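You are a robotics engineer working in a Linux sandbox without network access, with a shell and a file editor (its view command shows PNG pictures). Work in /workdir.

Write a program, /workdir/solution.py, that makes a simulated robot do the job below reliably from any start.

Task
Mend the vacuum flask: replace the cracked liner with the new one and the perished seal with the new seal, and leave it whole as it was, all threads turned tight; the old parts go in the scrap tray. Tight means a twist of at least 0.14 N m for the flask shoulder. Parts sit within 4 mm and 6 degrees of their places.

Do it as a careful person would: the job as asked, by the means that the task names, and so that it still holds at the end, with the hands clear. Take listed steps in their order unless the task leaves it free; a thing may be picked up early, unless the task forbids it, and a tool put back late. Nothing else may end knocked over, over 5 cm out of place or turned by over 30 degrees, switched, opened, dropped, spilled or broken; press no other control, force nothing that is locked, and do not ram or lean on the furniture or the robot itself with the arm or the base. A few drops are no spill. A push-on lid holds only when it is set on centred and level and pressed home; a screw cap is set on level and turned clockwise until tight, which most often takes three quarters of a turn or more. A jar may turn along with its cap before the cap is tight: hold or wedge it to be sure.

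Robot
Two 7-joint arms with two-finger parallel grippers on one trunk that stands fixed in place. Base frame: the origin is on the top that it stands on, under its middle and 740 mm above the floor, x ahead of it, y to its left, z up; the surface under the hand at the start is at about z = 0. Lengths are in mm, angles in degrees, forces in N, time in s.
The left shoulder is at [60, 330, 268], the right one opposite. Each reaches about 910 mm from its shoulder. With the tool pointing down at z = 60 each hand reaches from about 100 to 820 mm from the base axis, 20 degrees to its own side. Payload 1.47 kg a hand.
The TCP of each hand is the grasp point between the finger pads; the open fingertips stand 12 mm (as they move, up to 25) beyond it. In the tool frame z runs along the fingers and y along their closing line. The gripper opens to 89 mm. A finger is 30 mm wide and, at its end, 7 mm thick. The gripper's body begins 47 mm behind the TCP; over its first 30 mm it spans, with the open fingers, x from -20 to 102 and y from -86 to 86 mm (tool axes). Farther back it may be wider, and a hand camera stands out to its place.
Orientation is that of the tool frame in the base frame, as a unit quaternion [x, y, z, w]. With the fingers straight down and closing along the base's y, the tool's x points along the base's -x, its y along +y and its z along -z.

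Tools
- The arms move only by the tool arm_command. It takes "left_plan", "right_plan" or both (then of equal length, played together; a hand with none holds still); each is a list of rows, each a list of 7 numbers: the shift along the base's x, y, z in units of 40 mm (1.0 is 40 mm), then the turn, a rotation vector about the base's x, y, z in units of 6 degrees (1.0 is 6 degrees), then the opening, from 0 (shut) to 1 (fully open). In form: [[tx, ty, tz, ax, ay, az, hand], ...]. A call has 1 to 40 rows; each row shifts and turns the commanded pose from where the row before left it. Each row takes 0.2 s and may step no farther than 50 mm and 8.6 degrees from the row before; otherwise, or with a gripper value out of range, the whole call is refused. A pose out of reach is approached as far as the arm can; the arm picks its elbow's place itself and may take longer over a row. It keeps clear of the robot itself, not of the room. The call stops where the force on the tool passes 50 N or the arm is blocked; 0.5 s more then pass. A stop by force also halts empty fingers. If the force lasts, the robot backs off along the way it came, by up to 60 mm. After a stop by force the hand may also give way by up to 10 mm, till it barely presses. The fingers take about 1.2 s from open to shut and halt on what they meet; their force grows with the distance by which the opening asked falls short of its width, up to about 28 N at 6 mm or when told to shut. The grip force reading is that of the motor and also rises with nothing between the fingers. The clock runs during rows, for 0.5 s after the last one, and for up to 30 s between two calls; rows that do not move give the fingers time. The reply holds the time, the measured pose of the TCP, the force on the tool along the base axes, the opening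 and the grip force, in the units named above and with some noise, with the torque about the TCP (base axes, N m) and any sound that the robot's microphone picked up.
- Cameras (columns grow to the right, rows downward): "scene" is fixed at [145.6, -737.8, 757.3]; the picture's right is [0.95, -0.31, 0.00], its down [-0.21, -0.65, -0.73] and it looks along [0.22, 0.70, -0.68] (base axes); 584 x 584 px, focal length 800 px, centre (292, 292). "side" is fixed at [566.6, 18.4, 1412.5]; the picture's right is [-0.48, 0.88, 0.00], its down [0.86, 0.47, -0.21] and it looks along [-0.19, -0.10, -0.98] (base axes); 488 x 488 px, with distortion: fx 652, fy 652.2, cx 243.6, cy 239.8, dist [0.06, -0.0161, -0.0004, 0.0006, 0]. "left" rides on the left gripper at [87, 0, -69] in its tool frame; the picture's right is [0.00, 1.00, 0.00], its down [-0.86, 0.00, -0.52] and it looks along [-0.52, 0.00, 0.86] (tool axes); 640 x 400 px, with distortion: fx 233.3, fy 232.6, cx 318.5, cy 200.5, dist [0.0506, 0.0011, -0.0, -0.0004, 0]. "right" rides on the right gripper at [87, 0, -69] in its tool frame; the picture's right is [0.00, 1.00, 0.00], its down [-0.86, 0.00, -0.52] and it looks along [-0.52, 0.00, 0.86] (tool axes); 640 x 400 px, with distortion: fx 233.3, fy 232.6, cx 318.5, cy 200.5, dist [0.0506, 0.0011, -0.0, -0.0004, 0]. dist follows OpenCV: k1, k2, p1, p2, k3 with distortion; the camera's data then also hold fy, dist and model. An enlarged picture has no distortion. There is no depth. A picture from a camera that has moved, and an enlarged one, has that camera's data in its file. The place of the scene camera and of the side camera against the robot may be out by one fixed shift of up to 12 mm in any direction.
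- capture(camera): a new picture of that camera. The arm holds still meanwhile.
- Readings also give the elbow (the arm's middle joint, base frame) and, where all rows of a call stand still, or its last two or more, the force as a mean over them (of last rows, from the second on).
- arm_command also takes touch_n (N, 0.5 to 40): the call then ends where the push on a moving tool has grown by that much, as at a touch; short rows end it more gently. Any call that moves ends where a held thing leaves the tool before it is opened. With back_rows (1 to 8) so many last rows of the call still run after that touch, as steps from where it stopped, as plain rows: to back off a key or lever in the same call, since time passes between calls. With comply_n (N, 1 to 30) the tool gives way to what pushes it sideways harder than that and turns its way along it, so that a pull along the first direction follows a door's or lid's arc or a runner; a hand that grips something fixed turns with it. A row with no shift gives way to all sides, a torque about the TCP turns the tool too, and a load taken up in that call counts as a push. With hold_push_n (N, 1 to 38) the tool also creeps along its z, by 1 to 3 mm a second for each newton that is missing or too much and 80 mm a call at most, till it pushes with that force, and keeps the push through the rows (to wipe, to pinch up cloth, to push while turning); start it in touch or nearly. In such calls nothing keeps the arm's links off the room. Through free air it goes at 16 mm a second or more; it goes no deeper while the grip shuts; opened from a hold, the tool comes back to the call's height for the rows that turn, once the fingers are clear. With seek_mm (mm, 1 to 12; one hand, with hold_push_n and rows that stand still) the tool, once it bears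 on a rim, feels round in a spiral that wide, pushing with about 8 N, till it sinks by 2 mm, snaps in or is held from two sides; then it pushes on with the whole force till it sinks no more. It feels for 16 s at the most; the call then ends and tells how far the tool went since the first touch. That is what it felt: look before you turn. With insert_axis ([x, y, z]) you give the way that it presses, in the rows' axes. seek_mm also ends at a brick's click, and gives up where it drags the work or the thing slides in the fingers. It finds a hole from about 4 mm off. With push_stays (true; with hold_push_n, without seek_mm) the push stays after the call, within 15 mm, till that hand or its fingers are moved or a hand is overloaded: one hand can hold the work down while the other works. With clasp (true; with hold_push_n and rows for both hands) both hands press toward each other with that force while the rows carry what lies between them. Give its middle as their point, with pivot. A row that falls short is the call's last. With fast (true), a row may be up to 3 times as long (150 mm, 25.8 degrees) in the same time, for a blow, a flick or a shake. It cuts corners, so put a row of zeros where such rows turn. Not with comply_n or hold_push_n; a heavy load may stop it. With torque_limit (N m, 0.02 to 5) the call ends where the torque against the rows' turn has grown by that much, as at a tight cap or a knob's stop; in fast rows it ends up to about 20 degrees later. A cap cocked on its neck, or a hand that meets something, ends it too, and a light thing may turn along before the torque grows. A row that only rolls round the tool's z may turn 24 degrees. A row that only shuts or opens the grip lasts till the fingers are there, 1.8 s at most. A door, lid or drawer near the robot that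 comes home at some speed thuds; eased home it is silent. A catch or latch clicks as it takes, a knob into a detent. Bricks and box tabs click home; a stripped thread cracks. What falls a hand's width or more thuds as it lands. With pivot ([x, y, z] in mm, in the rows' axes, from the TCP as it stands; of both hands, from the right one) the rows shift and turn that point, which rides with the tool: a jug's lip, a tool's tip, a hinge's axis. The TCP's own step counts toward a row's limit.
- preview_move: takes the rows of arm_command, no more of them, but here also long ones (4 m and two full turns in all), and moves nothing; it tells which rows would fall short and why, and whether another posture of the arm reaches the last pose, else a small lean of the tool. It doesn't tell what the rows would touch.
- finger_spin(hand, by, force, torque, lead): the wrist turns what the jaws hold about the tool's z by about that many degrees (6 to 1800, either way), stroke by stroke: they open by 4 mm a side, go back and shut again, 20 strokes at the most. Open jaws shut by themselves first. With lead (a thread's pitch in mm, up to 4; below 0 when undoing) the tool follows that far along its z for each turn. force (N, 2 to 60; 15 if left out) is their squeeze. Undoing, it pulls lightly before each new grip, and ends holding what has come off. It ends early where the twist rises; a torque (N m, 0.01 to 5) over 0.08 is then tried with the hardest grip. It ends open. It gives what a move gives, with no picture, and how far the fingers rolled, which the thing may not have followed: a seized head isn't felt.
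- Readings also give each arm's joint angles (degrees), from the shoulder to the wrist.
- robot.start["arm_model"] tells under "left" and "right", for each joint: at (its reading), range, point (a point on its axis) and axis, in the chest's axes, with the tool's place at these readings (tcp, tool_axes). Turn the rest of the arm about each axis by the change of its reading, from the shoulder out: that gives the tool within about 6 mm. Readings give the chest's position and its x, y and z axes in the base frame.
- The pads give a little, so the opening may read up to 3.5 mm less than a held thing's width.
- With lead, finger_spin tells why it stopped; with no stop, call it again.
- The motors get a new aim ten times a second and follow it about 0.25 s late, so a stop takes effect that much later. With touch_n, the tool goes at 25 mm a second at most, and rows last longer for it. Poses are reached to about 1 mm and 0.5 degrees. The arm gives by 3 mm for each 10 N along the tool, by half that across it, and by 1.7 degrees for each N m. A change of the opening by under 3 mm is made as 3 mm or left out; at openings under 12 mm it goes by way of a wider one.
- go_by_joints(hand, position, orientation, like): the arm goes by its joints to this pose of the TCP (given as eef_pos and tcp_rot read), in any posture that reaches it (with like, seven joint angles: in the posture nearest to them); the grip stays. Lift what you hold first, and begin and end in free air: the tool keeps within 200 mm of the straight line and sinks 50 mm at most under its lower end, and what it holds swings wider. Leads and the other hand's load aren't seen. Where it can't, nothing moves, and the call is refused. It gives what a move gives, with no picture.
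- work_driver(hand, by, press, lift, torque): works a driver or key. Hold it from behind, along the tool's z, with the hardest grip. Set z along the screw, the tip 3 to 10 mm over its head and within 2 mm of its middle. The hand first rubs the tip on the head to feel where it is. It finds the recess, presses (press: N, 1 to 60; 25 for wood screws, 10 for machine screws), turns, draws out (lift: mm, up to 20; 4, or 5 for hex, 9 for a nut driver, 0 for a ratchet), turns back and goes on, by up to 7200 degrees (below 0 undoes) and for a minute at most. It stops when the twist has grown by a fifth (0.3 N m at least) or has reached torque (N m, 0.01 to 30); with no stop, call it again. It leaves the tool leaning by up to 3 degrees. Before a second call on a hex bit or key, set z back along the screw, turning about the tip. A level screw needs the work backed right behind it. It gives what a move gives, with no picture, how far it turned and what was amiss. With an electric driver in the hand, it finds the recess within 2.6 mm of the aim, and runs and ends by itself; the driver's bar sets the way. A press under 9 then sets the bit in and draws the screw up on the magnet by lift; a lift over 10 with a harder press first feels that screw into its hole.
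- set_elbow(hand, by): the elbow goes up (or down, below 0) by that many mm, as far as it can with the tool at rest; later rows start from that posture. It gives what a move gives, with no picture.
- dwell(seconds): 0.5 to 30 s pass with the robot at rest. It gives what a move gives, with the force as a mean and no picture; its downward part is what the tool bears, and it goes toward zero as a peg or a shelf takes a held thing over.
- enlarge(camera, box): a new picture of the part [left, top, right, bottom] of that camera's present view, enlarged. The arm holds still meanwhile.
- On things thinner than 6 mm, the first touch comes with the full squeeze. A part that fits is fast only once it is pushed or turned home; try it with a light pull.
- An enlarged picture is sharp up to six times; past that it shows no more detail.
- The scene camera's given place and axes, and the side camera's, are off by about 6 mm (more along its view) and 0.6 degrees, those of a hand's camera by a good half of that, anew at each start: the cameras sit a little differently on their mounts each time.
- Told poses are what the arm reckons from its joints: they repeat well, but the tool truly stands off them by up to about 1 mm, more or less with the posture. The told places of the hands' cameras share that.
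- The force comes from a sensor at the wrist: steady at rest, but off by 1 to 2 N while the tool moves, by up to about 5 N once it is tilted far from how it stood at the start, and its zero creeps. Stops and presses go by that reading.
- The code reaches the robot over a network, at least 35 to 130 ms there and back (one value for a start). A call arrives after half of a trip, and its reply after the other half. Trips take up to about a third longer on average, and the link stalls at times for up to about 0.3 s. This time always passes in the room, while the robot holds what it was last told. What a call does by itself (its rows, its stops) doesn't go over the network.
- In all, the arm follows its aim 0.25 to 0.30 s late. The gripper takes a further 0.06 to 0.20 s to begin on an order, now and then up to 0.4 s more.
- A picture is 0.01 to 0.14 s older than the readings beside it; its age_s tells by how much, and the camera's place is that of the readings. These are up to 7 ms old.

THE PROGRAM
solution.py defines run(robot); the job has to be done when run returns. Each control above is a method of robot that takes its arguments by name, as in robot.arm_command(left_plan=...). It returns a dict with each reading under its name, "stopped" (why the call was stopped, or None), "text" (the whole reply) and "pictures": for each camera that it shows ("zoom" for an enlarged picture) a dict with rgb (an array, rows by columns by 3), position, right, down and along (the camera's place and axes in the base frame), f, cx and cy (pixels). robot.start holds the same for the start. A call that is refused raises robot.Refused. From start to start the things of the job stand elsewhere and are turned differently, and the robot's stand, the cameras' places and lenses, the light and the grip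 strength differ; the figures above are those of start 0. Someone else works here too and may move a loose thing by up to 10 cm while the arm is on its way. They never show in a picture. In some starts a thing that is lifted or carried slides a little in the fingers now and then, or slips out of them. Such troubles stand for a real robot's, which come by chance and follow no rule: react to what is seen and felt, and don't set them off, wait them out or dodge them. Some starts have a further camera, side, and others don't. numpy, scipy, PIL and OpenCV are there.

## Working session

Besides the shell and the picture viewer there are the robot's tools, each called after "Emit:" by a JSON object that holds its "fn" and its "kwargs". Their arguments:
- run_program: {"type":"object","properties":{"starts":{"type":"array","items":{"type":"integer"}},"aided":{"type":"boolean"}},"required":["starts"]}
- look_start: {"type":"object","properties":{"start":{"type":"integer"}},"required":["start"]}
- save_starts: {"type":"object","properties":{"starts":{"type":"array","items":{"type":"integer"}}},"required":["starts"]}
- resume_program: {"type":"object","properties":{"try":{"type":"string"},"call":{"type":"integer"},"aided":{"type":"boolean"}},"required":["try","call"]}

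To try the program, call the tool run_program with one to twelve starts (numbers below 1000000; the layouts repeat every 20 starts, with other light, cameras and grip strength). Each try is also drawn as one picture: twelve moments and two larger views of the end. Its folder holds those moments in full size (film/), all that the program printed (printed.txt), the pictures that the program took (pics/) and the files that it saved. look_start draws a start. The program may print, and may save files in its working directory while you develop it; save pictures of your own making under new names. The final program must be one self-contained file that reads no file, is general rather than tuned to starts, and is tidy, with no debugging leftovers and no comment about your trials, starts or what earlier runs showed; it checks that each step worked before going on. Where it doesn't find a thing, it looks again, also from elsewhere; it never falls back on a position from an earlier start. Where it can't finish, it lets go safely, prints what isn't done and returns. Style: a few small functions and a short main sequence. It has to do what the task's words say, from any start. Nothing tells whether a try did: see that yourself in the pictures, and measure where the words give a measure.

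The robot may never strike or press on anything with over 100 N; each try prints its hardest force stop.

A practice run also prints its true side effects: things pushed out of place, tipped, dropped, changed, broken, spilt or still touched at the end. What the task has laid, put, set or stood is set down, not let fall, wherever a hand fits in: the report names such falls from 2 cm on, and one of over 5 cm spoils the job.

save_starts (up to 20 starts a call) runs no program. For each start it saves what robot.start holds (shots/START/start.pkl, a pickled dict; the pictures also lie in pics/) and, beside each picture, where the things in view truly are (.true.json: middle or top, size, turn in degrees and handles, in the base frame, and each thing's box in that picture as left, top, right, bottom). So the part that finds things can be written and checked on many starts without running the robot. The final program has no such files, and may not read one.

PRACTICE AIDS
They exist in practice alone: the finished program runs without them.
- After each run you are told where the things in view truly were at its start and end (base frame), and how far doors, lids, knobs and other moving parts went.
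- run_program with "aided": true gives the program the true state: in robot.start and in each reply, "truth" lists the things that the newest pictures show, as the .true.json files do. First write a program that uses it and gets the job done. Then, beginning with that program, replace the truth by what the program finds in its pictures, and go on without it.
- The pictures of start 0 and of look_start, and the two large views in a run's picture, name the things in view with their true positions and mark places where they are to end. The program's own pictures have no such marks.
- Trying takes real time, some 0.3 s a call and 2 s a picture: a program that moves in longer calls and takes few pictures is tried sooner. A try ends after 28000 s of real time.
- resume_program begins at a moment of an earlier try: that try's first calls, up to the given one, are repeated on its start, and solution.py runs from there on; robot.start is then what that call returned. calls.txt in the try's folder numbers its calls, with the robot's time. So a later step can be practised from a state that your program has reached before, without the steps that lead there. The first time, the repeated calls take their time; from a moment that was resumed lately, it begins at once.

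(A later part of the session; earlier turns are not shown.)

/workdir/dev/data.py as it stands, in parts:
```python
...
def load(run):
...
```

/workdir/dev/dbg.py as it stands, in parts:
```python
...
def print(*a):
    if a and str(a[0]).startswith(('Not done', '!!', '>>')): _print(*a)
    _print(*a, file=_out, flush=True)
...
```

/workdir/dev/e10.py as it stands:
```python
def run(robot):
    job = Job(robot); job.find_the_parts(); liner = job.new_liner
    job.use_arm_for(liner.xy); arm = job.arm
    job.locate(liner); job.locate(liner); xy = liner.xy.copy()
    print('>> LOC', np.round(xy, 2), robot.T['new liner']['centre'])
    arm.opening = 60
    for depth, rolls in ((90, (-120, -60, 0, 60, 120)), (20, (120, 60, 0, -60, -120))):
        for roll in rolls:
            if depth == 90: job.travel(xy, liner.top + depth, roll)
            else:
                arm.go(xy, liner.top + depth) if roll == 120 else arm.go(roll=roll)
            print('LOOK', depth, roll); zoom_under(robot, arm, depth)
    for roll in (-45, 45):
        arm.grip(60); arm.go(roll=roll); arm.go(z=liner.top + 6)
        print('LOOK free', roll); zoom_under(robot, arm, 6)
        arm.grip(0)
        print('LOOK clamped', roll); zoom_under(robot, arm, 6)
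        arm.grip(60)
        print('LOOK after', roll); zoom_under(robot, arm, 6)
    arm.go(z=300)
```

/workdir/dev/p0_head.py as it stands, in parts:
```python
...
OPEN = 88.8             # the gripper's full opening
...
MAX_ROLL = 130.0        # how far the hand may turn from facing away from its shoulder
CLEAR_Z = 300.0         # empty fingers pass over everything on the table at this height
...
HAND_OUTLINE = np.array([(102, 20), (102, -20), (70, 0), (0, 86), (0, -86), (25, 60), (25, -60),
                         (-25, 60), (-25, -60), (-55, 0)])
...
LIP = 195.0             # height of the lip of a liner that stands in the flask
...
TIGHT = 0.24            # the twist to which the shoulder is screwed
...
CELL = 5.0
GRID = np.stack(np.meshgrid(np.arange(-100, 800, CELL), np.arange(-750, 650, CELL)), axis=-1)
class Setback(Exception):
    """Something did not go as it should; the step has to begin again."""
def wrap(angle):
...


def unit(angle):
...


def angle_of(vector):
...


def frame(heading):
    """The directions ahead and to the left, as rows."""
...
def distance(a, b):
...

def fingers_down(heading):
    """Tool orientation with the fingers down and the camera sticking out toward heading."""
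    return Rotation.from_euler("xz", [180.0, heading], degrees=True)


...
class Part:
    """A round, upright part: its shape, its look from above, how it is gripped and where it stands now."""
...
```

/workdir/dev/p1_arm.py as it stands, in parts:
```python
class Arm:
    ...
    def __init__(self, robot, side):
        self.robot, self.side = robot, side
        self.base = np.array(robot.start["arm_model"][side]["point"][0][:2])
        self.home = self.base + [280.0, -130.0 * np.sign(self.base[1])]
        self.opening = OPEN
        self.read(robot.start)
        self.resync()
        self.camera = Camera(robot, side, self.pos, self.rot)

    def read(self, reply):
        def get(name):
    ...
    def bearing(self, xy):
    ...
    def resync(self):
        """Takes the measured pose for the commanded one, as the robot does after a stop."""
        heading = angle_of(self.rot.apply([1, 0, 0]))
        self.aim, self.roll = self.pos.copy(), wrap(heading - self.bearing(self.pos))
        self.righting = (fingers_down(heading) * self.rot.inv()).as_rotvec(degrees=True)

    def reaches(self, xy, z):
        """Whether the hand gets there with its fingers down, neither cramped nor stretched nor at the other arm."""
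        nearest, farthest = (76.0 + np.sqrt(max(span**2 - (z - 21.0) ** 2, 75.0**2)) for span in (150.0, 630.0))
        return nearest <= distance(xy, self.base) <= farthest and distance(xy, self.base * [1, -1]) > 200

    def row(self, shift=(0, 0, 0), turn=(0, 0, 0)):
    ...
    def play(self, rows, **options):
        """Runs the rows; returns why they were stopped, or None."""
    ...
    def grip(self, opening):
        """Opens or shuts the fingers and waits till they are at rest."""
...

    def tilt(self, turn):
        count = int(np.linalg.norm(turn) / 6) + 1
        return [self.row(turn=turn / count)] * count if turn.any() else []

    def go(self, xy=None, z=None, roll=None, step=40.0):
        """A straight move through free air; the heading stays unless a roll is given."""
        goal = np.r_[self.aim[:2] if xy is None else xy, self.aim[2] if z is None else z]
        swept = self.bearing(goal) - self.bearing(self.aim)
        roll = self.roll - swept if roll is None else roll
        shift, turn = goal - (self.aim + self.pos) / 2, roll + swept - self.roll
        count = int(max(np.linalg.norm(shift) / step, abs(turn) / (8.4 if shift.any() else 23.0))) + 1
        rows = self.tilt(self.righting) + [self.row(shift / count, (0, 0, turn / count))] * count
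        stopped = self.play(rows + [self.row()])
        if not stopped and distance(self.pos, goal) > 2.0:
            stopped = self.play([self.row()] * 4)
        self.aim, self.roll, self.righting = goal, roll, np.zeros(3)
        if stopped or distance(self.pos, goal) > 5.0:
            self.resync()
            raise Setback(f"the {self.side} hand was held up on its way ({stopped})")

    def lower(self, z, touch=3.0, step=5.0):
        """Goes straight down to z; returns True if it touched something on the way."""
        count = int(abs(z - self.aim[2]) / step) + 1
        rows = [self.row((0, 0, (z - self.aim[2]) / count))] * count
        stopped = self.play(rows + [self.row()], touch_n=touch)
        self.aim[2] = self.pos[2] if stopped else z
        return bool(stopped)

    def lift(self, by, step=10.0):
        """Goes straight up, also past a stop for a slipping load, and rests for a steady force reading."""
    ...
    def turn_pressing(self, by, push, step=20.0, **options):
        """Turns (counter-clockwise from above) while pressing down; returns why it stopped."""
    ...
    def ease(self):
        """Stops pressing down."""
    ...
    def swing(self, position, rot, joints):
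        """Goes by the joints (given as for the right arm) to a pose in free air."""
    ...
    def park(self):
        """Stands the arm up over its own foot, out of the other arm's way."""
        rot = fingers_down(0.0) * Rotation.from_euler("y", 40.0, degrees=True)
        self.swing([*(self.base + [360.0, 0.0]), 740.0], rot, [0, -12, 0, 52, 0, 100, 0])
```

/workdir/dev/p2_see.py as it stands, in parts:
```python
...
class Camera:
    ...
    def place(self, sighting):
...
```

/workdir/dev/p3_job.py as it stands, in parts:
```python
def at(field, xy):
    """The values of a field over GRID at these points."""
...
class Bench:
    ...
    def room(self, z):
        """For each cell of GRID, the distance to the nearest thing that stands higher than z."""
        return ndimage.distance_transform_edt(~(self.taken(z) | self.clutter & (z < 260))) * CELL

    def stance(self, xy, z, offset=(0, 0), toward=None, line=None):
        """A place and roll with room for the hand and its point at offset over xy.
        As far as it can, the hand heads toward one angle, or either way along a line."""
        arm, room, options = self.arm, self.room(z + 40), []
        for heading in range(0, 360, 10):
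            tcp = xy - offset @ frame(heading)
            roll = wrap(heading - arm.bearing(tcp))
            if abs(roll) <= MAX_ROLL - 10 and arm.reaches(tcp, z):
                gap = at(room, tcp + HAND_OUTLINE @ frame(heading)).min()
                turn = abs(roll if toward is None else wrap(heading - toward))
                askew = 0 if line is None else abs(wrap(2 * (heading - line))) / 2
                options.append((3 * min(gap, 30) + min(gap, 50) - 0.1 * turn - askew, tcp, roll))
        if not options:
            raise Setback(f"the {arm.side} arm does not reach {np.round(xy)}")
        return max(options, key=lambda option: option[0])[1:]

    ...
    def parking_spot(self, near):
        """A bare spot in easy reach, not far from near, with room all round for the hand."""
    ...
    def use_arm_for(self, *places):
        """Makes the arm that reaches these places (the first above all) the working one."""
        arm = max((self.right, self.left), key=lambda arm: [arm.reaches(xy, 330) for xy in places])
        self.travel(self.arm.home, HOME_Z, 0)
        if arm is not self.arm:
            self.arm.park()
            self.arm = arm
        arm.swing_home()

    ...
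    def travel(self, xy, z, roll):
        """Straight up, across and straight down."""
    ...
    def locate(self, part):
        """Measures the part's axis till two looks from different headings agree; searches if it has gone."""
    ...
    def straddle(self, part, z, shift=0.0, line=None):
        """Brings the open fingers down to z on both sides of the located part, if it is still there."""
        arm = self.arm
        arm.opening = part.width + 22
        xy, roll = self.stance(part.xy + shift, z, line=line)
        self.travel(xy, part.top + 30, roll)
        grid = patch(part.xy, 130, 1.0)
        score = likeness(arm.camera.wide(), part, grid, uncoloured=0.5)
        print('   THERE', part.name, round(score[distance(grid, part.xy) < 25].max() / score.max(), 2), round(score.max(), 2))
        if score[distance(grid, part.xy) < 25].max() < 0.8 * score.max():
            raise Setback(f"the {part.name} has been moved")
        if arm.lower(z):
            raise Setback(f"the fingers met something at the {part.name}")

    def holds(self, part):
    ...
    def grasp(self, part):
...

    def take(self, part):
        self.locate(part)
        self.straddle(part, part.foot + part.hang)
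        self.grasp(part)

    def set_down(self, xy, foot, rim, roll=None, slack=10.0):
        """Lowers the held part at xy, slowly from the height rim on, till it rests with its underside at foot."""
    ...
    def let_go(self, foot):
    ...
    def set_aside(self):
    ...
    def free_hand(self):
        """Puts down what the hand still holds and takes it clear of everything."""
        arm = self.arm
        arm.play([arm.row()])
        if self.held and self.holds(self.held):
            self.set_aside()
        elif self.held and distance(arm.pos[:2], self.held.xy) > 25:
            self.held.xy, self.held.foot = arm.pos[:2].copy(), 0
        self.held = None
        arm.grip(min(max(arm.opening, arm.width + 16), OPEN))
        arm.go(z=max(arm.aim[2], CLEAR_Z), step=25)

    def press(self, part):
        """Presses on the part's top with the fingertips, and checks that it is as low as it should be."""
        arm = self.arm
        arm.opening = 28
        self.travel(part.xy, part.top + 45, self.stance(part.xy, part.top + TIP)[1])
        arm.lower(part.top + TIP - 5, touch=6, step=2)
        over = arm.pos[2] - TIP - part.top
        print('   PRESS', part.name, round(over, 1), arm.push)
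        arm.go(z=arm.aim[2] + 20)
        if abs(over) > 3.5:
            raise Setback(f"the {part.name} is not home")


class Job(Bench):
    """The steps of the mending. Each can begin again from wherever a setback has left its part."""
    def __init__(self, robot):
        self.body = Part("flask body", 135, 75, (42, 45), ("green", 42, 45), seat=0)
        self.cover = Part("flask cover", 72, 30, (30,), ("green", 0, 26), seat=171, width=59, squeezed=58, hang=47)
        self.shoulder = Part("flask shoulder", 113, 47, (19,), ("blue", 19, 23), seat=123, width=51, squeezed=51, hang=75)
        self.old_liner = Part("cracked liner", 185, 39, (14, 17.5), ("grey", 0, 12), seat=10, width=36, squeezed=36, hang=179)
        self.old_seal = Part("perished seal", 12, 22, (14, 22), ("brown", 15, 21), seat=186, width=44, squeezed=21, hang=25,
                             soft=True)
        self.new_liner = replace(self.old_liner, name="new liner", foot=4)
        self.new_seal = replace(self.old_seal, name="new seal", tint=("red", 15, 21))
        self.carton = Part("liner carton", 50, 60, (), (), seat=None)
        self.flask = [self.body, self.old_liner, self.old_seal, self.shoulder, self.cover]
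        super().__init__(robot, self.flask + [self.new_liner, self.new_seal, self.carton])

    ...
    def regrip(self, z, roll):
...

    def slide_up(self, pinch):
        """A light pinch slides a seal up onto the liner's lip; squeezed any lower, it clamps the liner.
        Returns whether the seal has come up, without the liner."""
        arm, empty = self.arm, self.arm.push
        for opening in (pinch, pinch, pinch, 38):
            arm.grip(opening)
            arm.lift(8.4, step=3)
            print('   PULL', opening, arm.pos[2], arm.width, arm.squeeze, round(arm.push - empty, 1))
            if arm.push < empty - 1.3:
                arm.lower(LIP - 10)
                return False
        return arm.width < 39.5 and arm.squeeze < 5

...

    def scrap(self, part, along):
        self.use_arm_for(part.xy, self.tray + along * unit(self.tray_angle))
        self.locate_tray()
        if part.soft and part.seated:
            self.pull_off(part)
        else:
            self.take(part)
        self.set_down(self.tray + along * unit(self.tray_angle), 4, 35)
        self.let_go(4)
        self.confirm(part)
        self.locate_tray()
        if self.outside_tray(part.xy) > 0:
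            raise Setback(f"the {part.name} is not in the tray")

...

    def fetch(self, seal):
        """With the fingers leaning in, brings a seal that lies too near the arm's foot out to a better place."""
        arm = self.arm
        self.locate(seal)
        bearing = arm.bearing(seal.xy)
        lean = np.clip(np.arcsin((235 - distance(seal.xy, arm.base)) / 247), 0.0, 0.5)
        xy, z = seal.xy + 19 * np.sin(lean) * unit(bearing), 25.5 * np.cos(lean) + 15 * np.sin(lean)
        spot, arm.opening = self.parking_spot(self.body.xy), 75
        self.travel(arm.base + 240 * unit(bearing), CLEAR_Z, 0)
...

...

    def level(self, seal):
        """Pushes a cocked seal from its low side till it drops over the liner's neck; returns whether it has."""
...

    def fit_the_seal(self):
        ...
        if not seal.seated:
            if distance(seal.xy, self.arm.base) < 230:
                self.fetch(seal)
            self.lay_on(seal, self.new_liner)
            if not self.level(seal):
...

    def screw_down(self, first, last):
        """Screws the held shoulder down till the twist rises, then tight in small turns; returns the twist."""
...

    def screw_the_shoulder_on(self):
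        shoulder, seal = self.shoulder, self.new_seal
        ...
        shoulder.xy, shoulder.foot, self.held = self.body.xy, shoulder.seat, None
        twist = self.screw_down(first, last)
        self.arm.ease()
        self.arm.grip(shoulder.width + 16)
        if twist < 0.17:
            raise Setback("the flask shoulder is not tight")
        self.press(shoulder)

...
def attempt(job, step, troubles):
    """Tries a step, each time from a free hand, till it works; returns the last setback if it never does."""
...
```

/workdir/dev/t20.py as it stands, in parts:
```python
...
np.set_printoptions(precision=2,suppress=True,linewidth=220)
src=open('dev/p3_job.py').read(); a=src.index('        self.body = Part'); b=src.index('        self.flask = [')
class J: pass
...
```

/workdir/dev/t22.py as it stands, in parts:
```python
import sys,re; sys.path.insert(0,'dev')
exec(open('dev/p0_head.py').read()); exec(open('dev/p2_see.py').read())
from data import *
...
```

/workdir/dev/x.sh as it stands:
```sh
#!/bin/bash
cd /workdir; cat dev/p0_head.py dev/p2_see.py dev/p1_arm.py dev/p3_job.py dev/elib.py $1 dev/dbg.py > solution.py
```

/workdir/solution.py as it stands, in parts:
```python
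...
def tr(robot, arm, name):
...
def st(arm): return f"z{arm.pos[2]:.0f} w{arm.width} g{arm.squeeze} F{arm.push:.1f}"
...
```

```bash
cd /workdir
cp dev/p3_job.py dev/p3_old.py && python3 - <<'E'
import re
def sub(path, pairs):
    s=open(path).read()
    for a,b in pairs:
        assert s.count(a)==1,(path,a,s.count(a))
        s=s.replace(a,b)
    open(path,'w').write(s)
sub('dev/p0_head.py',[('''def fingers_down(heading):
    """Tool orientation with the fingers down and the camera sticking out toward heading."""
    return Rotation.from_euler("xz", [180.0, heading], degrees=True)''',
'''def fingers_down(heading, lean=0.0):
    """Tool orientation with the fingers down; the camera sticks out, and the wrist leans, toward heading."""
    return Rotation.from_euler("xyz", [180.0, lean, heading], degrees=True)''')])
sub('dev/p1_arm.py',[
('        self.opening = OPEN\n','        self.opening, self.lean = OPEN, 0.0\n'),
('(fingers_down(heading) * self.rot.inv())','(fingers_down(heading, self.lean) * self.rot.inv())'),
('''    def reaches(self, xy, z):
        """Whether the hand gets there with its fingers down, neither cramped nor stretched nor at the other arm."""
''','''    def reach(self, xy, z):
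        """How far within its reach the hand is there: not cramped, not stretched, not at the other arm."""
'''),
('''        return nearest <= distance(xy, self.base) <= farthest and distance(xy, self.base * [1, -1]) > 200
''','''        out = distance(xy, self.base)
        return min(out - nearest, farthest - out, distance(xy, self.base * [1, -1]) - 200)
'''),
('''    def tilt(self, turn):
        count = int(np.linalg.norm(turn) / 6) + 1
        return [self.row(turn=turn / count)] * count if turn.any() else []

''',''),
('''        rows = self.tilt(self.righting) + [self.row(shift / count, (0, 0, turn / count))] * count
        stopped = self.play(rows + [self.row()])
''','''        tilts = int(np.ceil(np.linalg.norm(self.righting) / 6))
        rows = [self.row(turn=self.righting / tilts) for _ in range(tilts)]
        stopped = self.play(rows + [self.row(shift / count, (0, 0, turn / count))] * count + [self.row()])
'''),
('''    def lower(self, z, touch''','''    def lean_by(self, lean):
        self.lean = lean
        self.resync()
        self.go()

    def centre(self, xy):
        """Makes small corrections till the joints' friction lets the hand come to rest right at xy."""
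        for _ in range(10):
            off = xy - self.pos[:2]
            if np.linalg.norm(off) < 0.35:
                return
            self.play([self.row((*(0.7 * off), 0))] + [self.row()] * 2)
            self.aim[:2] += 0.7 * off

    def lower(self, z, touch'''),
('''        rot = fingers_down(0.0) * Rotation.from_euler("y", 40.0, degrees=True)
        self.swing([*(self.base + [360.0, 0.0]), 740.0], rot, [0, -12, 0, 52, 0, 100, 0])''',
'''        self.swing([*(self.base + [360.0, 0.0]), 740.0], fingers_down(0.0, -40.0), [0, -12, 0, 52, 0, 100, 0])'''),
])
sub('dev/p3_job.py',[
('''        """For each cell of GRID, the distance to the nearest thing that stands higher than z."""
        return ndimage.distance_transform_edt(~(self.taken(z) | self.clutter & (z < 260))) * CELL
''','''        """For each cell of GRID, the distance to the nearest thing that stands higher than z; below 0 inside it."""
        taken = self.taken(z) | self.clutter & (z < 260)
        return (ndimage.distance_transform_edt(~taken) - ndimage.distance_transform_edt(taken)) * CELL
'''),
('''        arm, room, options = self.arm, self.room(z + 40), []
        for heading in range(0, 360, 10):
            tcp = xy - offset @ frame(heading)
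            roll = wrap(heading - arm.bearing(tcp))
            if abs(roll) <= MAX_ROLL - 10 and arm.reaches(tcp, z):
                gap = at(room, tcp + HAND_OUTLINE @ frame(heading)).min()
''','''        arm, options = self.arm, []
        slant = np.sin(np.radians(arm.lean))
        rooms = self.room(z + 40), self.room(z + 40 - 100 * slant)
        for heading in range(0, 360, 10):
            tcp = xy - offset @ frame(heading)
            roll, wrist = wrap(heading - arm.bearing(tcp)), tcp + 245 * slant * unit(heading)
            if abs(wrap(heading - arm.bearing(wrist))) <= MAX_ROLL - 10 and arm.reach(wrist, z) > 0:
                corners = tcp + (HAND_OUTLINE + [80 * slant, 0]) @ frame(heading)
                gap = min(at(rooms[0], corners).min(), at(rooms[1], corners[:2]).min())
'''),
('''key=lambda arm: [arm.reaches(xy, 330) for xy in places])''','''key=lambda arm: (
            arm.reach(places[0], 330) > 0, min(25, *(arm.reach(xy, 330) for xy in places))))'''),
('''        if score[distance(grid, part.xy) < 25].max() < 0.8 * score.max():''','''        if not part.seated and score[distance(grid, part.xy) < 25].max() < 0.8 * score.max():'''),
('''    def take(self, part):
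        self.locate(part)
        self.straddle''','''    def fetch(self, part):
        """With the hand leaning away, brings a low part out of a tight place."""
        self.travel(self.arm.home, CLEAR_Z, 0)
        self.arm.lean_by(24)
        self.straddle(part, part.hang + 4)
        self.grasp(part)
        self.free_hand()

    def take(self, part):
        self.locate(part)
        if part.top < 80 and min(distance(part.xy, self.arm.base) - 230, at(self.room(part.hang + 40), part.xy) - 50) < 0:
            self.fetch(part)
            self.locate(part)
        self.straddle'''),
('''        arm.go(z=max(arm.aim[2], CLEAR_Z), step=25)

''','''        arm.go(z=max(arm.aim[2], CLEAR_Z), step=25)
        if arm.lean:
            arm.go(arm.home, roll=0)
            arm.lean_by(0)

'''),
('''        arm.opening = 28
        self.travel(''','''        arm.go(z=max(arm.aim[2], part.top + 45), step=20)
        arm.opening = 28
        self.travel('''),
('Part("flask body", 135, 75,','Part("flask body", 135, 95,'),
])
s=open('dev/p3_job.py').read()
a=s.index('    def slide_up('); b=s.index('    def scrap(self')
s=s[:a]+'''    def slide_up(self, seal, pinch):
        """A light pinch slides a seal up onto the liner's lip; squeezed any lower, it clamps the liner.
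        Returns whether the seal has come off, without the liner."""
        arm, empty = self.arm, self.arm.push
        for opening in (pinch, pinch, pinch, pinch if seal.steep else 38, 0):
            arm.grip(opening)
            arm.lift(8.4, step=3)
            print('   PULL', opening, arm.pos[2], arm.width, arm.squeeze, round(arm.push - empty, 1))
            if arm.push < empty - 1.3:
                arm.lower(LIP - 10)
                return False
        return self.holds(seal)

    def pull_off(self, seal):
        """Takes a seal off the liner; a cocked one by the two sides that are level with each other."""
        for pinch in (42.0, 41.6, 42.3, 41.2):
            self.locate(seal)
            if not seal.seated:
                return self.take(seal)
            self.straddle(seal, LIP - 6, line=angle_of(seal.cant) if seal.cocked else None)
            if self.slide_up(seal, pinch):
                return self.grasp(seal)
            self.arm.grip(64)
        raise Setback(f"the {seal.name} does not come off")

'''+s[b:]
a=s.index('    def fetch(self, seal)'); b=s.index('    def level(self')
s=s[:a]+'''    def take_squarely(self, seal):
        """Takes a seal, centres it between the fingers on the table and takes it again crosswise.
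        Returns how far ahead of the TCP it then sits."""
        arm = self.arm
        self.take(seal)
        self.set_down(self.parking_spot(self.body.xy), 0, 0, roll=-45)
        seal.xy, self.held = arm.aim[:2].copy(), None
        for opening in (60, seal.width - 2, 60):
            arm.grip(opening)
        middle = arm.pos[:2]
        arm.go(z=seal.hang, roll=45)
        arm.grip(0)
        ahead = (middle - arm.pos[:2]) @ unit(arm.heading)
        self.grasp(seal)
        return ahead

    def lay_on(self, seal, liner):
        """Lets the squeezed seal spring round on the liner's lip, with the fingers down beside it as walls."""
        arm, ahead = self.arm, self.take_squarely(seal)
        self.locate(liner)
        roll = self.stance(liner.xy, LIP + seal.hang)[1]
        xy = liner.xy - ahead * unit(arm.bearing(liner.xy) + roll) + OFF[0] @ frame(arm.bearing(liner.xy) + roll)
        self.set_down(xy, LIP, LIP, roll)
        arm.go(z=arm.aim[2] + 1)
        arm.centre(xy)
        release(self, seal, xy)
        self.let_go(seal.seat)

'''+s[b:]
s=s.replace('''            if distance(seal.xy, self.arm.base) < 230:
                self.fetch(seal)
''','')
a=s.index('    def screw_down('); b=s.index('    def screw_the_shoulder_on')
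s=s[:a]+'''    def tighten(self):
        """Turns on in small steps, pressing hard so that the body stays; returns whether the twist is reached."""
        arm = self.arm
        for step in range(20):
            arm.turn_pressing(-2, 28, step=1.5)
            arm.play([arm.row()] * 3)
            print('   TIGHT', arm.roll, arm.twist, arm.push)
            if arm.twist > TIGHT or step > 5 and arm.twist < 0.08:
                break
        return arm.twist > 0.17

    def screw_down(self, first, last):
        """Screws the held shoulder down, stroke by stroke, till it is tight."""
        arm, turned = self.arm, 0.0
        while turned < 1400:
            begin = arm.roll
            stopped = arm.turn_pressing(last - begin, 16, step=12, torque_limit=0.08)
            turned += begin - arm.roll
            print('   SCREW', turned, arm.pos, arm.twist, stopped)
            if arm.roll - last < 50:
                arm.ease()
                self.regrip(arm.aim[2], first)
            if stopped and self.tighten():
                return
        raise Setback("the flask shoulder does not get tight")

'''+s[b:]
old='''        twist = self.screw_down(first, last)
        self.arm.ease()
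        self.arm.grip(shoulder.width + 16)
        if twist < 0.17:
            raise Setback("the flask shoulder is not tight")
'''
assert old in s
s=s.replace(old,'''        self.screw_down(first, last)
        self.arm.ease()
        self.arm.grip(shoulder.width + 16)
''')
open('dev/p3_job.py','w').write(s)
E
python3 - <<'E'
import numpy as np
from scipy.spatial.transform import Rotation as R
a=R.from_euler("xz",[180,0],degrees=True)*R.from_euler("y",40,degrees=True); b=R.from_euler("xyz",[180,-40,0],degrees=True); print((a*b.inv()).magnitude())
import glob,json
for i in range(20):
    T={}
    for f in glob.glob(f'/workdir/shots/{i}/**/*.true.json',recursive=True):
        d=json.load(open(f)); 
        for t in (d if isinstance(d,list) else d.get('things',[])):
            if 'centre' in t: T[t['name']]=np.array(t['centre'][:2])
    if 'new seal' in T: print(i, round(np.linalg.norm(T['new seal']-T['flask cover'])), round(np.linalg.norm(T['new seal']-T['new liner'])), round(np.linalg.norm(T['new seal']-[60,-330])), end=' | ')
E
```

```text
8.377077475353984e-17
0 213 270 138 | 1 227 288 505 | 2 126 383 490 | 3 232 167 485 | 4 339 292 175 | 5 250 243 431 | 6 195 128 380 | 7 258 169 378 | 8 194 124 399 | 9 147 172 446 | 10 179 273 606 | 11 215 132 343 | 12 173 162 330 | 13 130 286 493 | 14 145 240 250 | 15 180 159 295 | 16 250 175 354 | 17 197 222 240 | 18 247 151 355 | 19 144 263 387 | 
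```

```bash
cd /workdir && python3 - <<'E'
s=open('dev/p3_job.py').read()
old='''        for opening in (60, seal.width - 2, 60):
            arm.grip(opening)
        middle = arm.pos[:2]
'''
assert old in s
s=s.replace(old,'''        arm.grip(60)
        arm.grip(seal.width - 2)
        middle = arm.pos[:2]
        arm.grip(60)
''')
open('dev/p3_job.py','w').write(s)
E
cat > dev/e12.py <<'E'


OFF = [np.zeros(2)]; VAR = ['A']; LOG = ['']
def release(job, seal, xy):
    arm = job.arm; v = VAR[0]
    out = f"res {np.round(frame(arm.heading) @ (arm.pos[:2] - xy), 1)} {st(arm)}"
    if v == 'A':
        pass
    elif v == 'B':
        arm.grip(45); out += ' | ' + tr(job.arm.robot, arm, seal.name)
        arm.lower(LIP + 4, touch=3, step=3); out += ' | ' + st(arm)
    elif v == 'C':
        arm.grip(40); out += ' | ' + tr(job.arm.robot, arm, seal.name)
        for _ in range(2): arm.lower(LIP + 4, touch=5, step=3); out += ' | ' + st(arm)
        arm.grip(45)
    arm.grip(60)
    LOG[0] = out + ' => ' + tr(job.arm.robot, arm, seal.name)
def run(robot):
    job, troubles = Job(robot), (Setback, robot.Refused)
    for step in [job.find_the_parts, job.take_the_cover_off, job.unscrew_the_shoulder, job.scrap_the_seal, job.scrap_the_liner, job.fit_the_liner]:
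        print('STEP', step.__name__)
        if attempt(job, step, troubles): return print('Not done', step.__name__)
    seal = job.new_seal; rng = np.random.default_rng()
    plan = [(v, 0) for v in list(rng.permutation(list('ABC'))) + list(rng.permutation(list('ABC')))] + [(v, 2.2) for v in 'AB']
    def place():
        job.use_arm_for(seal.xy, job.body.xy); job.lay_on(seal, job.new_liner)
    def clear():
        if seal.seated: job.pull_off(seal); job.set_aside()
    for v, r in plan:
        VAR[0] = v; OFF[0] = r * unit(90 * rng.integers(4)); print('STEP trial', v)
        if attempt(job, place, troubles): return print('Not done place')
        print('##', v, np.round(OFF[0], 1), LOG[0])
        res = []
        attempt(job, lambda: res.append(job.level(seal)), troubles); print('## level', res, tr(robot, job.arm, seal.name))
        if attempt(job, clear, troubles): return print('Not done clear')
    VAR[0] = 'A'; OFF[0] = np.zeros(2)
    for step in [job.fit_the_seal, job.screw_the_shoulder_on, job.put_the_cover_on]:
        print('STEP', step.__name__)
        if attempt(job, step, troubles): return print('Not done', step.__name__)
    job.free_hand()
E
sed -i "s/if a and str(a\[0\]).startswith(('Not done', '!!', '>>'))/if a and str(a[0]).startswith(('Not done', '!! Trace', '>>'))/" dev/dbg.py
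dev/x.sh dev/e12.py; python3 -m pyflakes solution.py 2>/dev/null | head; python3 -c "import ast;ast.parse(open('solution.py').read())"
```

```text
(no output)
```

Emit:
{"fn": "run_program", "kwargs": {"starts": [0,2,6,8,10,11,12,14,15,16,17,19], "aided": true}}

```text
start 0: the program ran to its end; ended at 241 s after 121 calls; force stops 0; side effects: old seal is still touched; picture: runs/052_start0/film.png
truly, at the start (base frame, mm): flask body middle [357.0, -154.0, 68.0], turned -68.0 degrees; new liner middle [419.0, -347.0, 96.0], turned -122.0 degrees; new seal middle [169.0, -246.0, 6.0], turned 30.0 degrees; flask cover middle [348.0, -131.0, 207.0], turned -68.0 degrees; flask shoulder middle [348.0, -131.0, 166.0], turned -68.0 degrees; scrap tray top [383.0, 150.0, 4.0], turned 90.0 degrees; scrap tray middle [383.0, 150.0, 18.0], turned -90.0 degrees; flask leaflet middle [637.0, 69.0, 133.0], turned -84.0 degrees; liner carton middle [419.0, -347.0, 25.0], turned -122.0 degrees
truly, at the end (base frame, mm): flask body middle [373.0, -144.0, 68.0], turned -36.0 degrees; new liner middle [419.0, -347.0, 96.0], turned -122.0 degrees; new seal middle [169.0, -246.0, 6.0], turned 30.0 degrees; pouring ring middle [600.0, -259.0, 88.0], turned 151.0 degrees; cork stopper middle [599.0, -259.0, 84.0], turned 150.0 degrees; flask cover middle [174.0, -16.0, 36.0], turned -8.0 degrees; flask shoulder middle [600.0, -259.0, 43.0], turned 151.0 degrees; cracked liner middle [353.0, -129.0, 103.0], turned -37.0 degrees; perished seal middle [392.0, 52.0, 289.0], turned -94.0 degrees; scrap tray top [383.0, 150.0, 4.0], turned 90.0 degrees; scrap tray middle [383.0, 150.0, 18.0], turned -90.0 degrees; flask leaflet middle [637.0, 69.0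, 133.0], turned -84.0 degrees
Not done scrap_the_seal

start 2: the program ran to its end; ended at 710 s after 345 calls; force stops 0; side effects: none; picture: runs/052_start2/film.png
truly, at the start (base frame, mm): flask body middle [181.0, 50.0, 68.0], turned -130.0 degrees; new liner middle [327.0, -299.0, 96.0], turned -99.0 degrees; new seal middle [323.0, 84.0, 6.0], turned 155.0 degrees; flask cover middle [198.0, 70.0, 207.0], turned -130.0 degrees; flask shoulder middle [198.0, 70.0, 166.0], turned -130.0 degrees; scrap tray top [283.0, 250.0, 4.0], turned 90.0 degrees; scrap tray middle [283.0, 250.0, 18.0], turned -90.0 degrees
truly, at the end (base frame, mm): flask body middle [189.0, 47.0, 68.0], turned -113.0 degrees; new liner middle [200.0, 69.0, 103.0], turned -38.0 degrees; new seal middle [360.0, -108.0, 6.0], turned -172.0 degrees; pouring ring middle [490.0, -184.0, 88.0], turned 45.0 degrees; cork stopper middle [489.0, -184.0, 84.0], turned 45.0 degrees; flask cover middle [308.0, -105.0, 36.0], turned -126.0 degrees; flask shoulder middle [490.0, -184.0, 43.0], turned 45.0 degrees; cracked liner middle [245.0, 255.0, 97.0], turned -69.0 degrees; perished seal middle [335.0, 250.0, 10.0], turned 177.0 degrees; scrap tray top [283.0, 250.0, 4.0], turned 90.0 degrees; liner carton middle [327.0, -299.0, 25.0], turned -99.0 degrees; flask leaflet middle [518.0, 139.0, 133.0], turned -91.0 degrees; scrap tray middle [283.0, 250.0, 18.0], turned -90.0 degrees; spares carton middle [583.0, -480.0, 60.0], turned -86.0 degrees
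Not done place

start 6: the program ran to its end; ended at 1739 s after 985 calls; force stops 0; side effects: none; picture: runs/052_start6/film.png
truly, at the start (base frame, mm): flask body middle [232.0, 93.0, 68.0], turned -106.0 degrees; new liner middle [332.0, -186.0, 96.0], turned -92.0 degrees; new seal middle [325.0, -58.0, 6.0], turned 18.0 degrees; flask cover middle [239.0, 117.0, 207.0], turned -106.0 degrees; flask shoulder middle [239.0, 117.0, 166.0], turned -106.0 degrees; scrap tray top [333.0, 350.0, 4.0], turned 90.0 degrees
truly, at the end (base frame, mm): flask body middle [230.0, 96.0, 68.0], turned -109.0 degrees; new liner middle [238.0, 120.0, 103.0], turned -72.0 degrees; new seal middle [238.0, 121.0, 192.0], turned -52.0 degrees; flask cover middle [238.0, 121.0, 207.0], turned -106.0 degrees; flask shoulder middle [239.0, 120.0, 166.0], turned -65.0 degrees; cracked liner middle [295.0, 354.0, 97.0], turned -31.0 degrees; perished seal middle [384.0, 354.0, 10.0], turned 7.0 degrees; scrap tray top [333.0, 350.0, 4.0], turned 90.0 degrees; liner carton middle [332.0, -186.0, 25.0], turned -92.0 degrees

start 8: the program ran to its end; ended at 2269 s after 1241 calls; force stops 0; side effects: flask shoulder is still touched; picture: runs/052_start8/film.png
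truly, at the start (base frame, mm): flask body middle [356.0, 4.0, 68.0], turned -145.0 degrees; new liner middle [368.0, -280.0, 96.0], turned -68.0 degrees; new seal middle [426.0, -170.0, 6.0], turned -54.0 degrees; flask cover middle [377.0, 18.0, 207.0], turned -145.0 degrees; flask shoulder middle [377.0, 18.0, 166.0], turned -145.0 degrees; scrap tray top [383.0, 250.0, 4.0], turned 90.0 degrees; scrap tray middle [383.0, 250.0, 18.0], turned -90.0 degrees
truly, at the end (base frame, mm): flask body middle [376.0, -4.0, 68.0], turned -127.0 degrees; new liner middle [392.0, 16.0, 103.0], turned -25.0 degrees; new seal middle [393.0, 16.0, 192.0], turned 5.0 degrees; pouring ring middle [464.0, -29.0, 314.0], turned -110.0 degrees; cork stopper middle [466.0, -30.0, 310.0], turned -109.0 degrees; flask cover middle [171.0, 20.0, 36.0], turned -145.0 degrees; flask shoulder middle [464.0, -29.0, 269.0], turned -110.0 degrees; cracked liner middle [344.0, 254.0, 97.0], turned -93.0 degrees; perished seal middle [436.0, 255.0, 10.0], turned 144.0 degrees; scrap tray top [383.0, 250.0, 4.0], turned 90.0 degrees; flask leaflet middle [642.0, 92.0, 133.0], turned -89.0 degrees; liner carton middle [368.0, -280.0, 25.0], turned -68.0 degrees; scrap tray middle [383.0, 250.0, 18.0], turned -90.0 degrees
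Not done screw_the_shoulder_on

start 10: the program ran to its end; ended at 662 s after 347 calls; force stops 0; side effects: new seal is still touched; picture: runs/052_start10/film.png
truly, at the start (base frame, mm): flask body middle [315.0, 77.0, 68.0], turned -48.0 degrees; new liner middle [474.0, -163.0, 96.0], turned -120.0 degrees; new seal middle [476.0, 110.0, 6.0], turned -42.0 degrees; flask cover middle [298.0, 96.0, 207.0], turned -48.0 degrees; flask shoulder middle [298.0, 96.0, 166.0], turned -48.0 degrees; scrap tray top [383.0, 350.0, 4.0], turned 90.0 degrees; scrap tray middle [383.0, 350.0, 18.0], turned -90.0 degrees; liner carton middle [474.0, -163.0, 25.0], turned -120.0 degrees; flask leaflet middle [635.0, 298.0, 133.0], turned -85.0 degrees
truly, at the end (base frame, mm): flask body middle [321.0, 86.0, 68.0], turned -28.0 degrees; new liner middle [299.0, 99.0, 103.0], turned -77.0 degrees; new seal middle [482.0, 10.0, 21.0], turned 61.0 degrees; pouring ring middle [150.0, -55.0, 88.0], turned -75.0 degrees; cork stopper middle [150.0, -57.0, 84.0], turned -75.0 degrees; flask cover middle [310.0, -110.0, 36.0], turned -65.0 degrees; flask shoulder middle [150.0, -55.0, 43.0], turned -75.0 degrees; cracked liner middle [346.0, 356.0, 97.0], turned 23.0 degrees; perished seal middle [441.0, 362.0, 10.0], turned -71.0 degrees; scrap tray top [385.0, 352.0, 4.0], turned 90.0 degrees; liner carton middle [474.0, -163.0, 25.0], turned -120.0 degrees; flask leaflet middle [635.0, 298.0, 133.0], turned -85.0 degrees; scrap tray middle [385.0, 352.0, 18.0], turned -90.0 degrees; spares carton middle [683.0, -380.0, 60.0], turned -86.0 degrees
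Not done clear

start 11: the program ran to its end; ended at 589 s after 313 calls; force stops 0; side effects: new seal is still touched; picture: runs/052_start11/film.png
truly, at the start (base frame, mm): flask body middle [386.0, -223.0, 68.0], turned -94.0 degrees; new liner middle [519.0, -374.0, 96.0], turned -52.0 degrees; new seal middle [393.0, -413.0, 6.0], turned -67.0 degrees; flask cover middle [387.0, -198.0, 207.0], turned -94.0 degrees; flask shoulder middle [387.0, -198.0, 166.0], turned -94.0 degrees; scrap tray top [383.0, 150.0, 4.0], turned 90.0 degrees; scrap tray middle [383.0, 150.0, 18.0], turned -90.0 degrees; liner carton middle [519.0, -374.0, 25.0], turned -52.0 degrees
truly, at the end (base frame, mm): flask body middle [393.0, -223.0, 68.0], turned -82.0 degrees; new liner middle [389.0, -198.0, 103.0], turned -22.0 degrees; new seal middle [360.0, -459.0, 19.0], turned 81.0 degrees; pouring ring middle [595.0, -215.0, 88.0], turned -180.0 degrees; cork stopper middle [594.0, -215.0, 84.0], turned -180.0 degrees; flask cover middle [241.0, -49.0, 36.0], turned -34.0 degrees; flask shoulder middle [594.0, -215.0, 43.0], turned -180.0 degrees; cracked liner middle [341.0, 151.0, 97.0], turned -42.0 degrees; scrap tray top [383.0, 150.0, 4.0], turned 90.0 degrees; liner carton middle [519.0, -374.0, 25.0], turned -52.0 degrees; spares carton middle [683.0, -580.0, 60.0], turned -86.0 degrees
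Not done clear

start 12: the program ran to its end; ended at 1693 s after 935 calls; force stops 0; side effects: none; picture: runs/052_start12/film.png
truly, at the start (base frame, mm): flask body middle [349.0, -80.0, 68.0], turned -110.0 degrees; new liner middle [530.0, -273.0, 96.0], turned -89.0 degrees; new seal middle [374.0, -228.0, 6.0], turned 31.0 degrees; flask cover middle [357.0, -56.0, 207.0], turned -110.0 degrees; flask shoulder middle [357.0, -56.0, 166.0], turned -110.0 degrees; scrap tray top [383.0, 250.0, 4.0], turned 90.0 degrees; scrap tray middle [383.0, 250.0, 18.0], turned -90.0 degrees; flask leaflet middle [642.0, 239.0, 133.0], turned -84.0 degrees
truly, at the end (base frame, mm): flask body middle [362.0, -80.0, 68.0], turned -88.0 degrees; new liner middle [362.0, -55.0, 103.0], turned -61.0 degrees; new seal middle [291.0, -340.0, 21.0], turned -122.0 degrees; pouring ring middle [560.0, -105.0, 88.0], turned 158.0 degrees; cork stopper middle [559.0, -105.0, 84.0], turned 157.0 degrees; flask cover middle [160.0, 10.0, 36.0], turned -109.0 degrees; flask shoulder middle [560.0, -104.0, 43.0], turned 158.0 degrees; cracked liner middle [346.0, 256.0, 97.0], turned -49.0 degrees; perished seal middle [434.0, 256.0, 10.0], turned -95.0 degrees; scrap tray top [383.0, 250.0, 4.0], turned 90.0 degrees
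Not done clear

start 14: the program ran to its end; ended at 259 s after 137 calls; force stops 0; side effects: none; picture: runs/052_start14/film.png
truly, at the start (base frame, mm): flask body middle [395.0, -136.0, 68.0], turned -39.0 degrees; new liner middle [391.0, -330.0, 96.0], turned -80.0 degrees; new seal middle [233.0, -150.0, 6.0], turned -101.0 degrees; flask cover middle [375.0, -120.0, 207.0], turned -39.0 degrees; flask shoulder middle [375.0, -120.0, 166.0], turned -39.0 degrees; scrap tray top [333.0, 200.0, 4.0], turned 90.0 degrees; flask leaflet middle [560.0, 206.0, 133.0], turned -90.0 degrees; scrap tray middle [333.0, 200.0, 18.0], turned -90.0 degrees; liner carton middle [391.0, -330.0, 25.0], turned -80.0 degrees
truly, at the end (base frame, mm): flask body middle [400.0, -128.0, 68.0], turned -21.0 degrees; new liner middle [391.0, -330.0, 96.0], turned -80.0 degrees; new seal middle [233.0, -150.0, 6.0], turned -101.0 degrees; pouring ring middle [196.0, -10.0, 88.0], turned -55.0 degrees; cork stopper middle [194.0, -11.0, 84.0], turned -55.0 degrees; flask cover middle [560.0, -216.0, 36.0], turned -58.0 degrees; flask shoulder middle [196.0, -9.0, 43.0], turned -55.0 degrees; cracked liner middle [376.0, -119.0, 103.0], turned -21.0 degrees; perished seal middle [315.0, 51.0, 6.0], turned 98.0 degrees; scrap tray top [333.0, 200.0, 4.0], turned 90.0 degrees; scrap tray middle [333.0, 200.0, 18.0], turned -90.0 degrees; flask leaflet middle [560.0, 206.0, 133.0], turned -90.0 degrees
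Not done scrap_the_seal

start 15: the program ran to its end; ended at 762 s after 398 calls; force stops 0; side effects: new seal is still touched; picture: runs/052_start15/film.png
truly, at the start (base frame, mm): flask body middle [273.0, -32.0, 68.0], turned -65.0 degrees; new liner middle [420.0, -300.0, 96.0], turned -127.0 degrees; new seal middle [315.0, -181.0, 6.0], turned -11.0 degrees; flask cover middle [262.0, -9.0, 207.0], turned -65.0 degrees; flask shoulder middle [262.0, -9.0, 166.0], turned -65.0 degrees; scrap tray top [383.0, 250.0, 4.0], turned 90.0 degrees; liner carton middle [420.0, -300.0, 25.0], turned -127.0 degrees
truly, at the end (base frame, mm): flask body middle [283.0, -22.0, 68.0], turned -40.0 degrees; new liner middle [262.0, -5.0, 103.0], turned -68.0 degrees; new seal middle [573.0, -215.0, 18.0], turned -64.0 degrees; pouring ring middle [460.0, 37.0, 88.0], turned -51.0 degrees; cork stopper middle [460.0, 36.0, 84.0], turned -51.0 degrees; flask cover middle [450.0, -100.0, 36.0], turned -165.0 degrees; flask shoulder middle [460.0, 36.0, 43.0], turned -51.0 degrees; cracked liner middle [345.0, 256.0, 97.0], turned 7.0 degrees; perished seal middle [433.0, 256.0, 10.0], turned -21.0 degrees; scrap tray top [383.0, 250.0, 4.0], turned 90.0 degrees; liner carton middle [420.0, -300.0, 25.0], turned -127.0 degrees; spares carton middle [683.0, -480.0, 60.0], turned -86.0 degrees; flask leaflet middle [662.0, 105.0, 133.0], turned -91.0 degrees
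Not done clear

start 16: the program ran to its end; ended at 1907 s after 1060 calls; force stops 0; side effects: none; picture: runs/052_start16/film.png
truly, at the start (base frame, mm): flask body middle [303.0, -57.0, 68.0], turned -105.0 degrees; new liner middle [546.0, -155.0, 96.0], turned -89.0 degrees; new seal middle [408.0, -263.0, 6.0], turned -164.0 degrees; flask cover middle [309.0, -33.0, 207.0], turned -105.0 degrees; flask shoulder middle [309.0, -33.0, 166.0], turned -105.0 degrees; scrap tray top [383.0, 250.0, 4.0], turned 90.0 degrees; liner carton middle [546.0, -155.0, 25.0], turned -89.0 degrees
truly, at the end (base frame, mm): flask body middle [313.0, -53.0, 68.0], turned -99.0 degrees; new liner middle [316.0, -28.0, 103.0], turned -72.0 degrees; new seal middle [316.0, -28.0, 192.0], turned 78.0 degrees; flask cover middle [317.0, -28.0, 207.0], turned -104.0 degrees; flask shoulder middle [317.0, -27.0, 166.0], turned -61.0 degrees; cracked liner middle [345.0, 254.0, 97.0], turned -34.0 degrees; perished seal middle [435.0, 255.0, 10.0], turned -72.0 degrees; scrap tray top [383.0, 250.0, 4.0], turned 90.0 degrees

start 17: the program ran to its end; ended at 1414 s after 767 calls; force stops 0; side effects: new seal is still touched; picture: runs/052_start17/film.png
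truly, at the start (base frame, mm): flask body middle [274.0, 14.0, 68.0], turned -154.0 degrees; new liner middle [439.0, -234.0, 96.0], turned -73.0 degrees; new seal middle [230.0, -160.0, 6.0], turned 77.0 degrees; flask cover middle [297.0, 25.0, 207.0], turned -154.0 degrees; flask shoulder middle [297.0, 25.0, 166.0], turned -154.0 degrees; scrap tray top [333.0, 250.0, 4.0], turned 90.0 degrees; scrap tray middle [333.0, 250.0, 18.0], turned -90.0 degrees; flask leaflet middle [574.0, 108.0, 133.0], turned -92.0 degrees
truly, at the end (base frame, mm): flask body middle [280.0, 10.0, 68.0], turned -136.0 degrees; new liner middle [299.0, 29.0, 103.0], turned -22.0 degrees; new seal middle [287.0, -160.0, 12.0], turned 44.0 degrees; flask cover middle [385.0, -400.0, 36.0], turned 136.0 degrees; flask shoulder middle [120.0, 36.0, 43.0], turned -130.0 degrees; cracked liner middle [295.0, 255.0, 97.0], turned -104.0 degrees; perished seal middle [385.0, 255.0, 10.0], turned 145.0 degrees; scrap tray top [333.0, 250.0, 4.0], turned 90.0 degrees; liner carton middle [439.0, -234.0, 25.0], turned -73.0 degrees; flask leaflet middle [574.0, 108.0, 133.0], turned -92.0 degrees; scrap tray middle [333.0, 250.0, 18.0], turned -90.0 degrees
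Not done clear

start 19: the program ran to its end; ended at 533 s after 266 calls; force stops 0; side effects: new liner is still touched; picture: runs/052_start19/film.png
truly, at the start (base frame, mm): flask body middle [374.0, -107.0, 68.0], turned -85.0 degrees; new liner middle [275.0, -258.0, 96.0], turned -90.0 degrees; new seal middle [256.0, 4.0, 6.0], turned -4.0 degrees; flask cover middle [372.0, -82.0, 207.0], turned -85.0 degrees; flask shoulder middle [372.0, -82.0, 166.0], turned -85.0 degrees; scrap tray top [283.0, 250.0, 4.0], turned 90.0 degrees; flask leaflet middle [530.0, 234.0, 133.0], turned -92.0 degrees; liner carton middle [275.0, -258.0, 25.0], turned -90.0 degrees
truly, at the end (base frame, mm): flask body middle [386.0, -104.0, 68.0], turned -66.0 degrees; new liner middle [137.0, 35.0, 93.0], turned -55.0 degrees; new seal middle [256.0, 4.0, 6.0], turned -4.0 degrees; flask cover middle [520.0, -230.0, 36.0], turned -94.0 degrees; flask shoulder middle [397.0, -385.0, 43.0], turned -150.0 degrees; cracked liner middle [245.0, 253.0, 97.0], turned -35.0 degrees; perished seal middle [334.0, 258.0, 10.0], turned -75.0 degrees; scrap tray top [283.0, 250.0, 4.0], turned 90.0 degrees; scrap tray middle [283.0, 250.0, 18.0], turned -90.0 degrees; liner carton middle [275.0, -258.0, 25.0], turned -90.0 degrees; flask leaflet middle [530.0, 234.0, 133.0], turned -92.0 degrees
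Not done fit_the_liner
```

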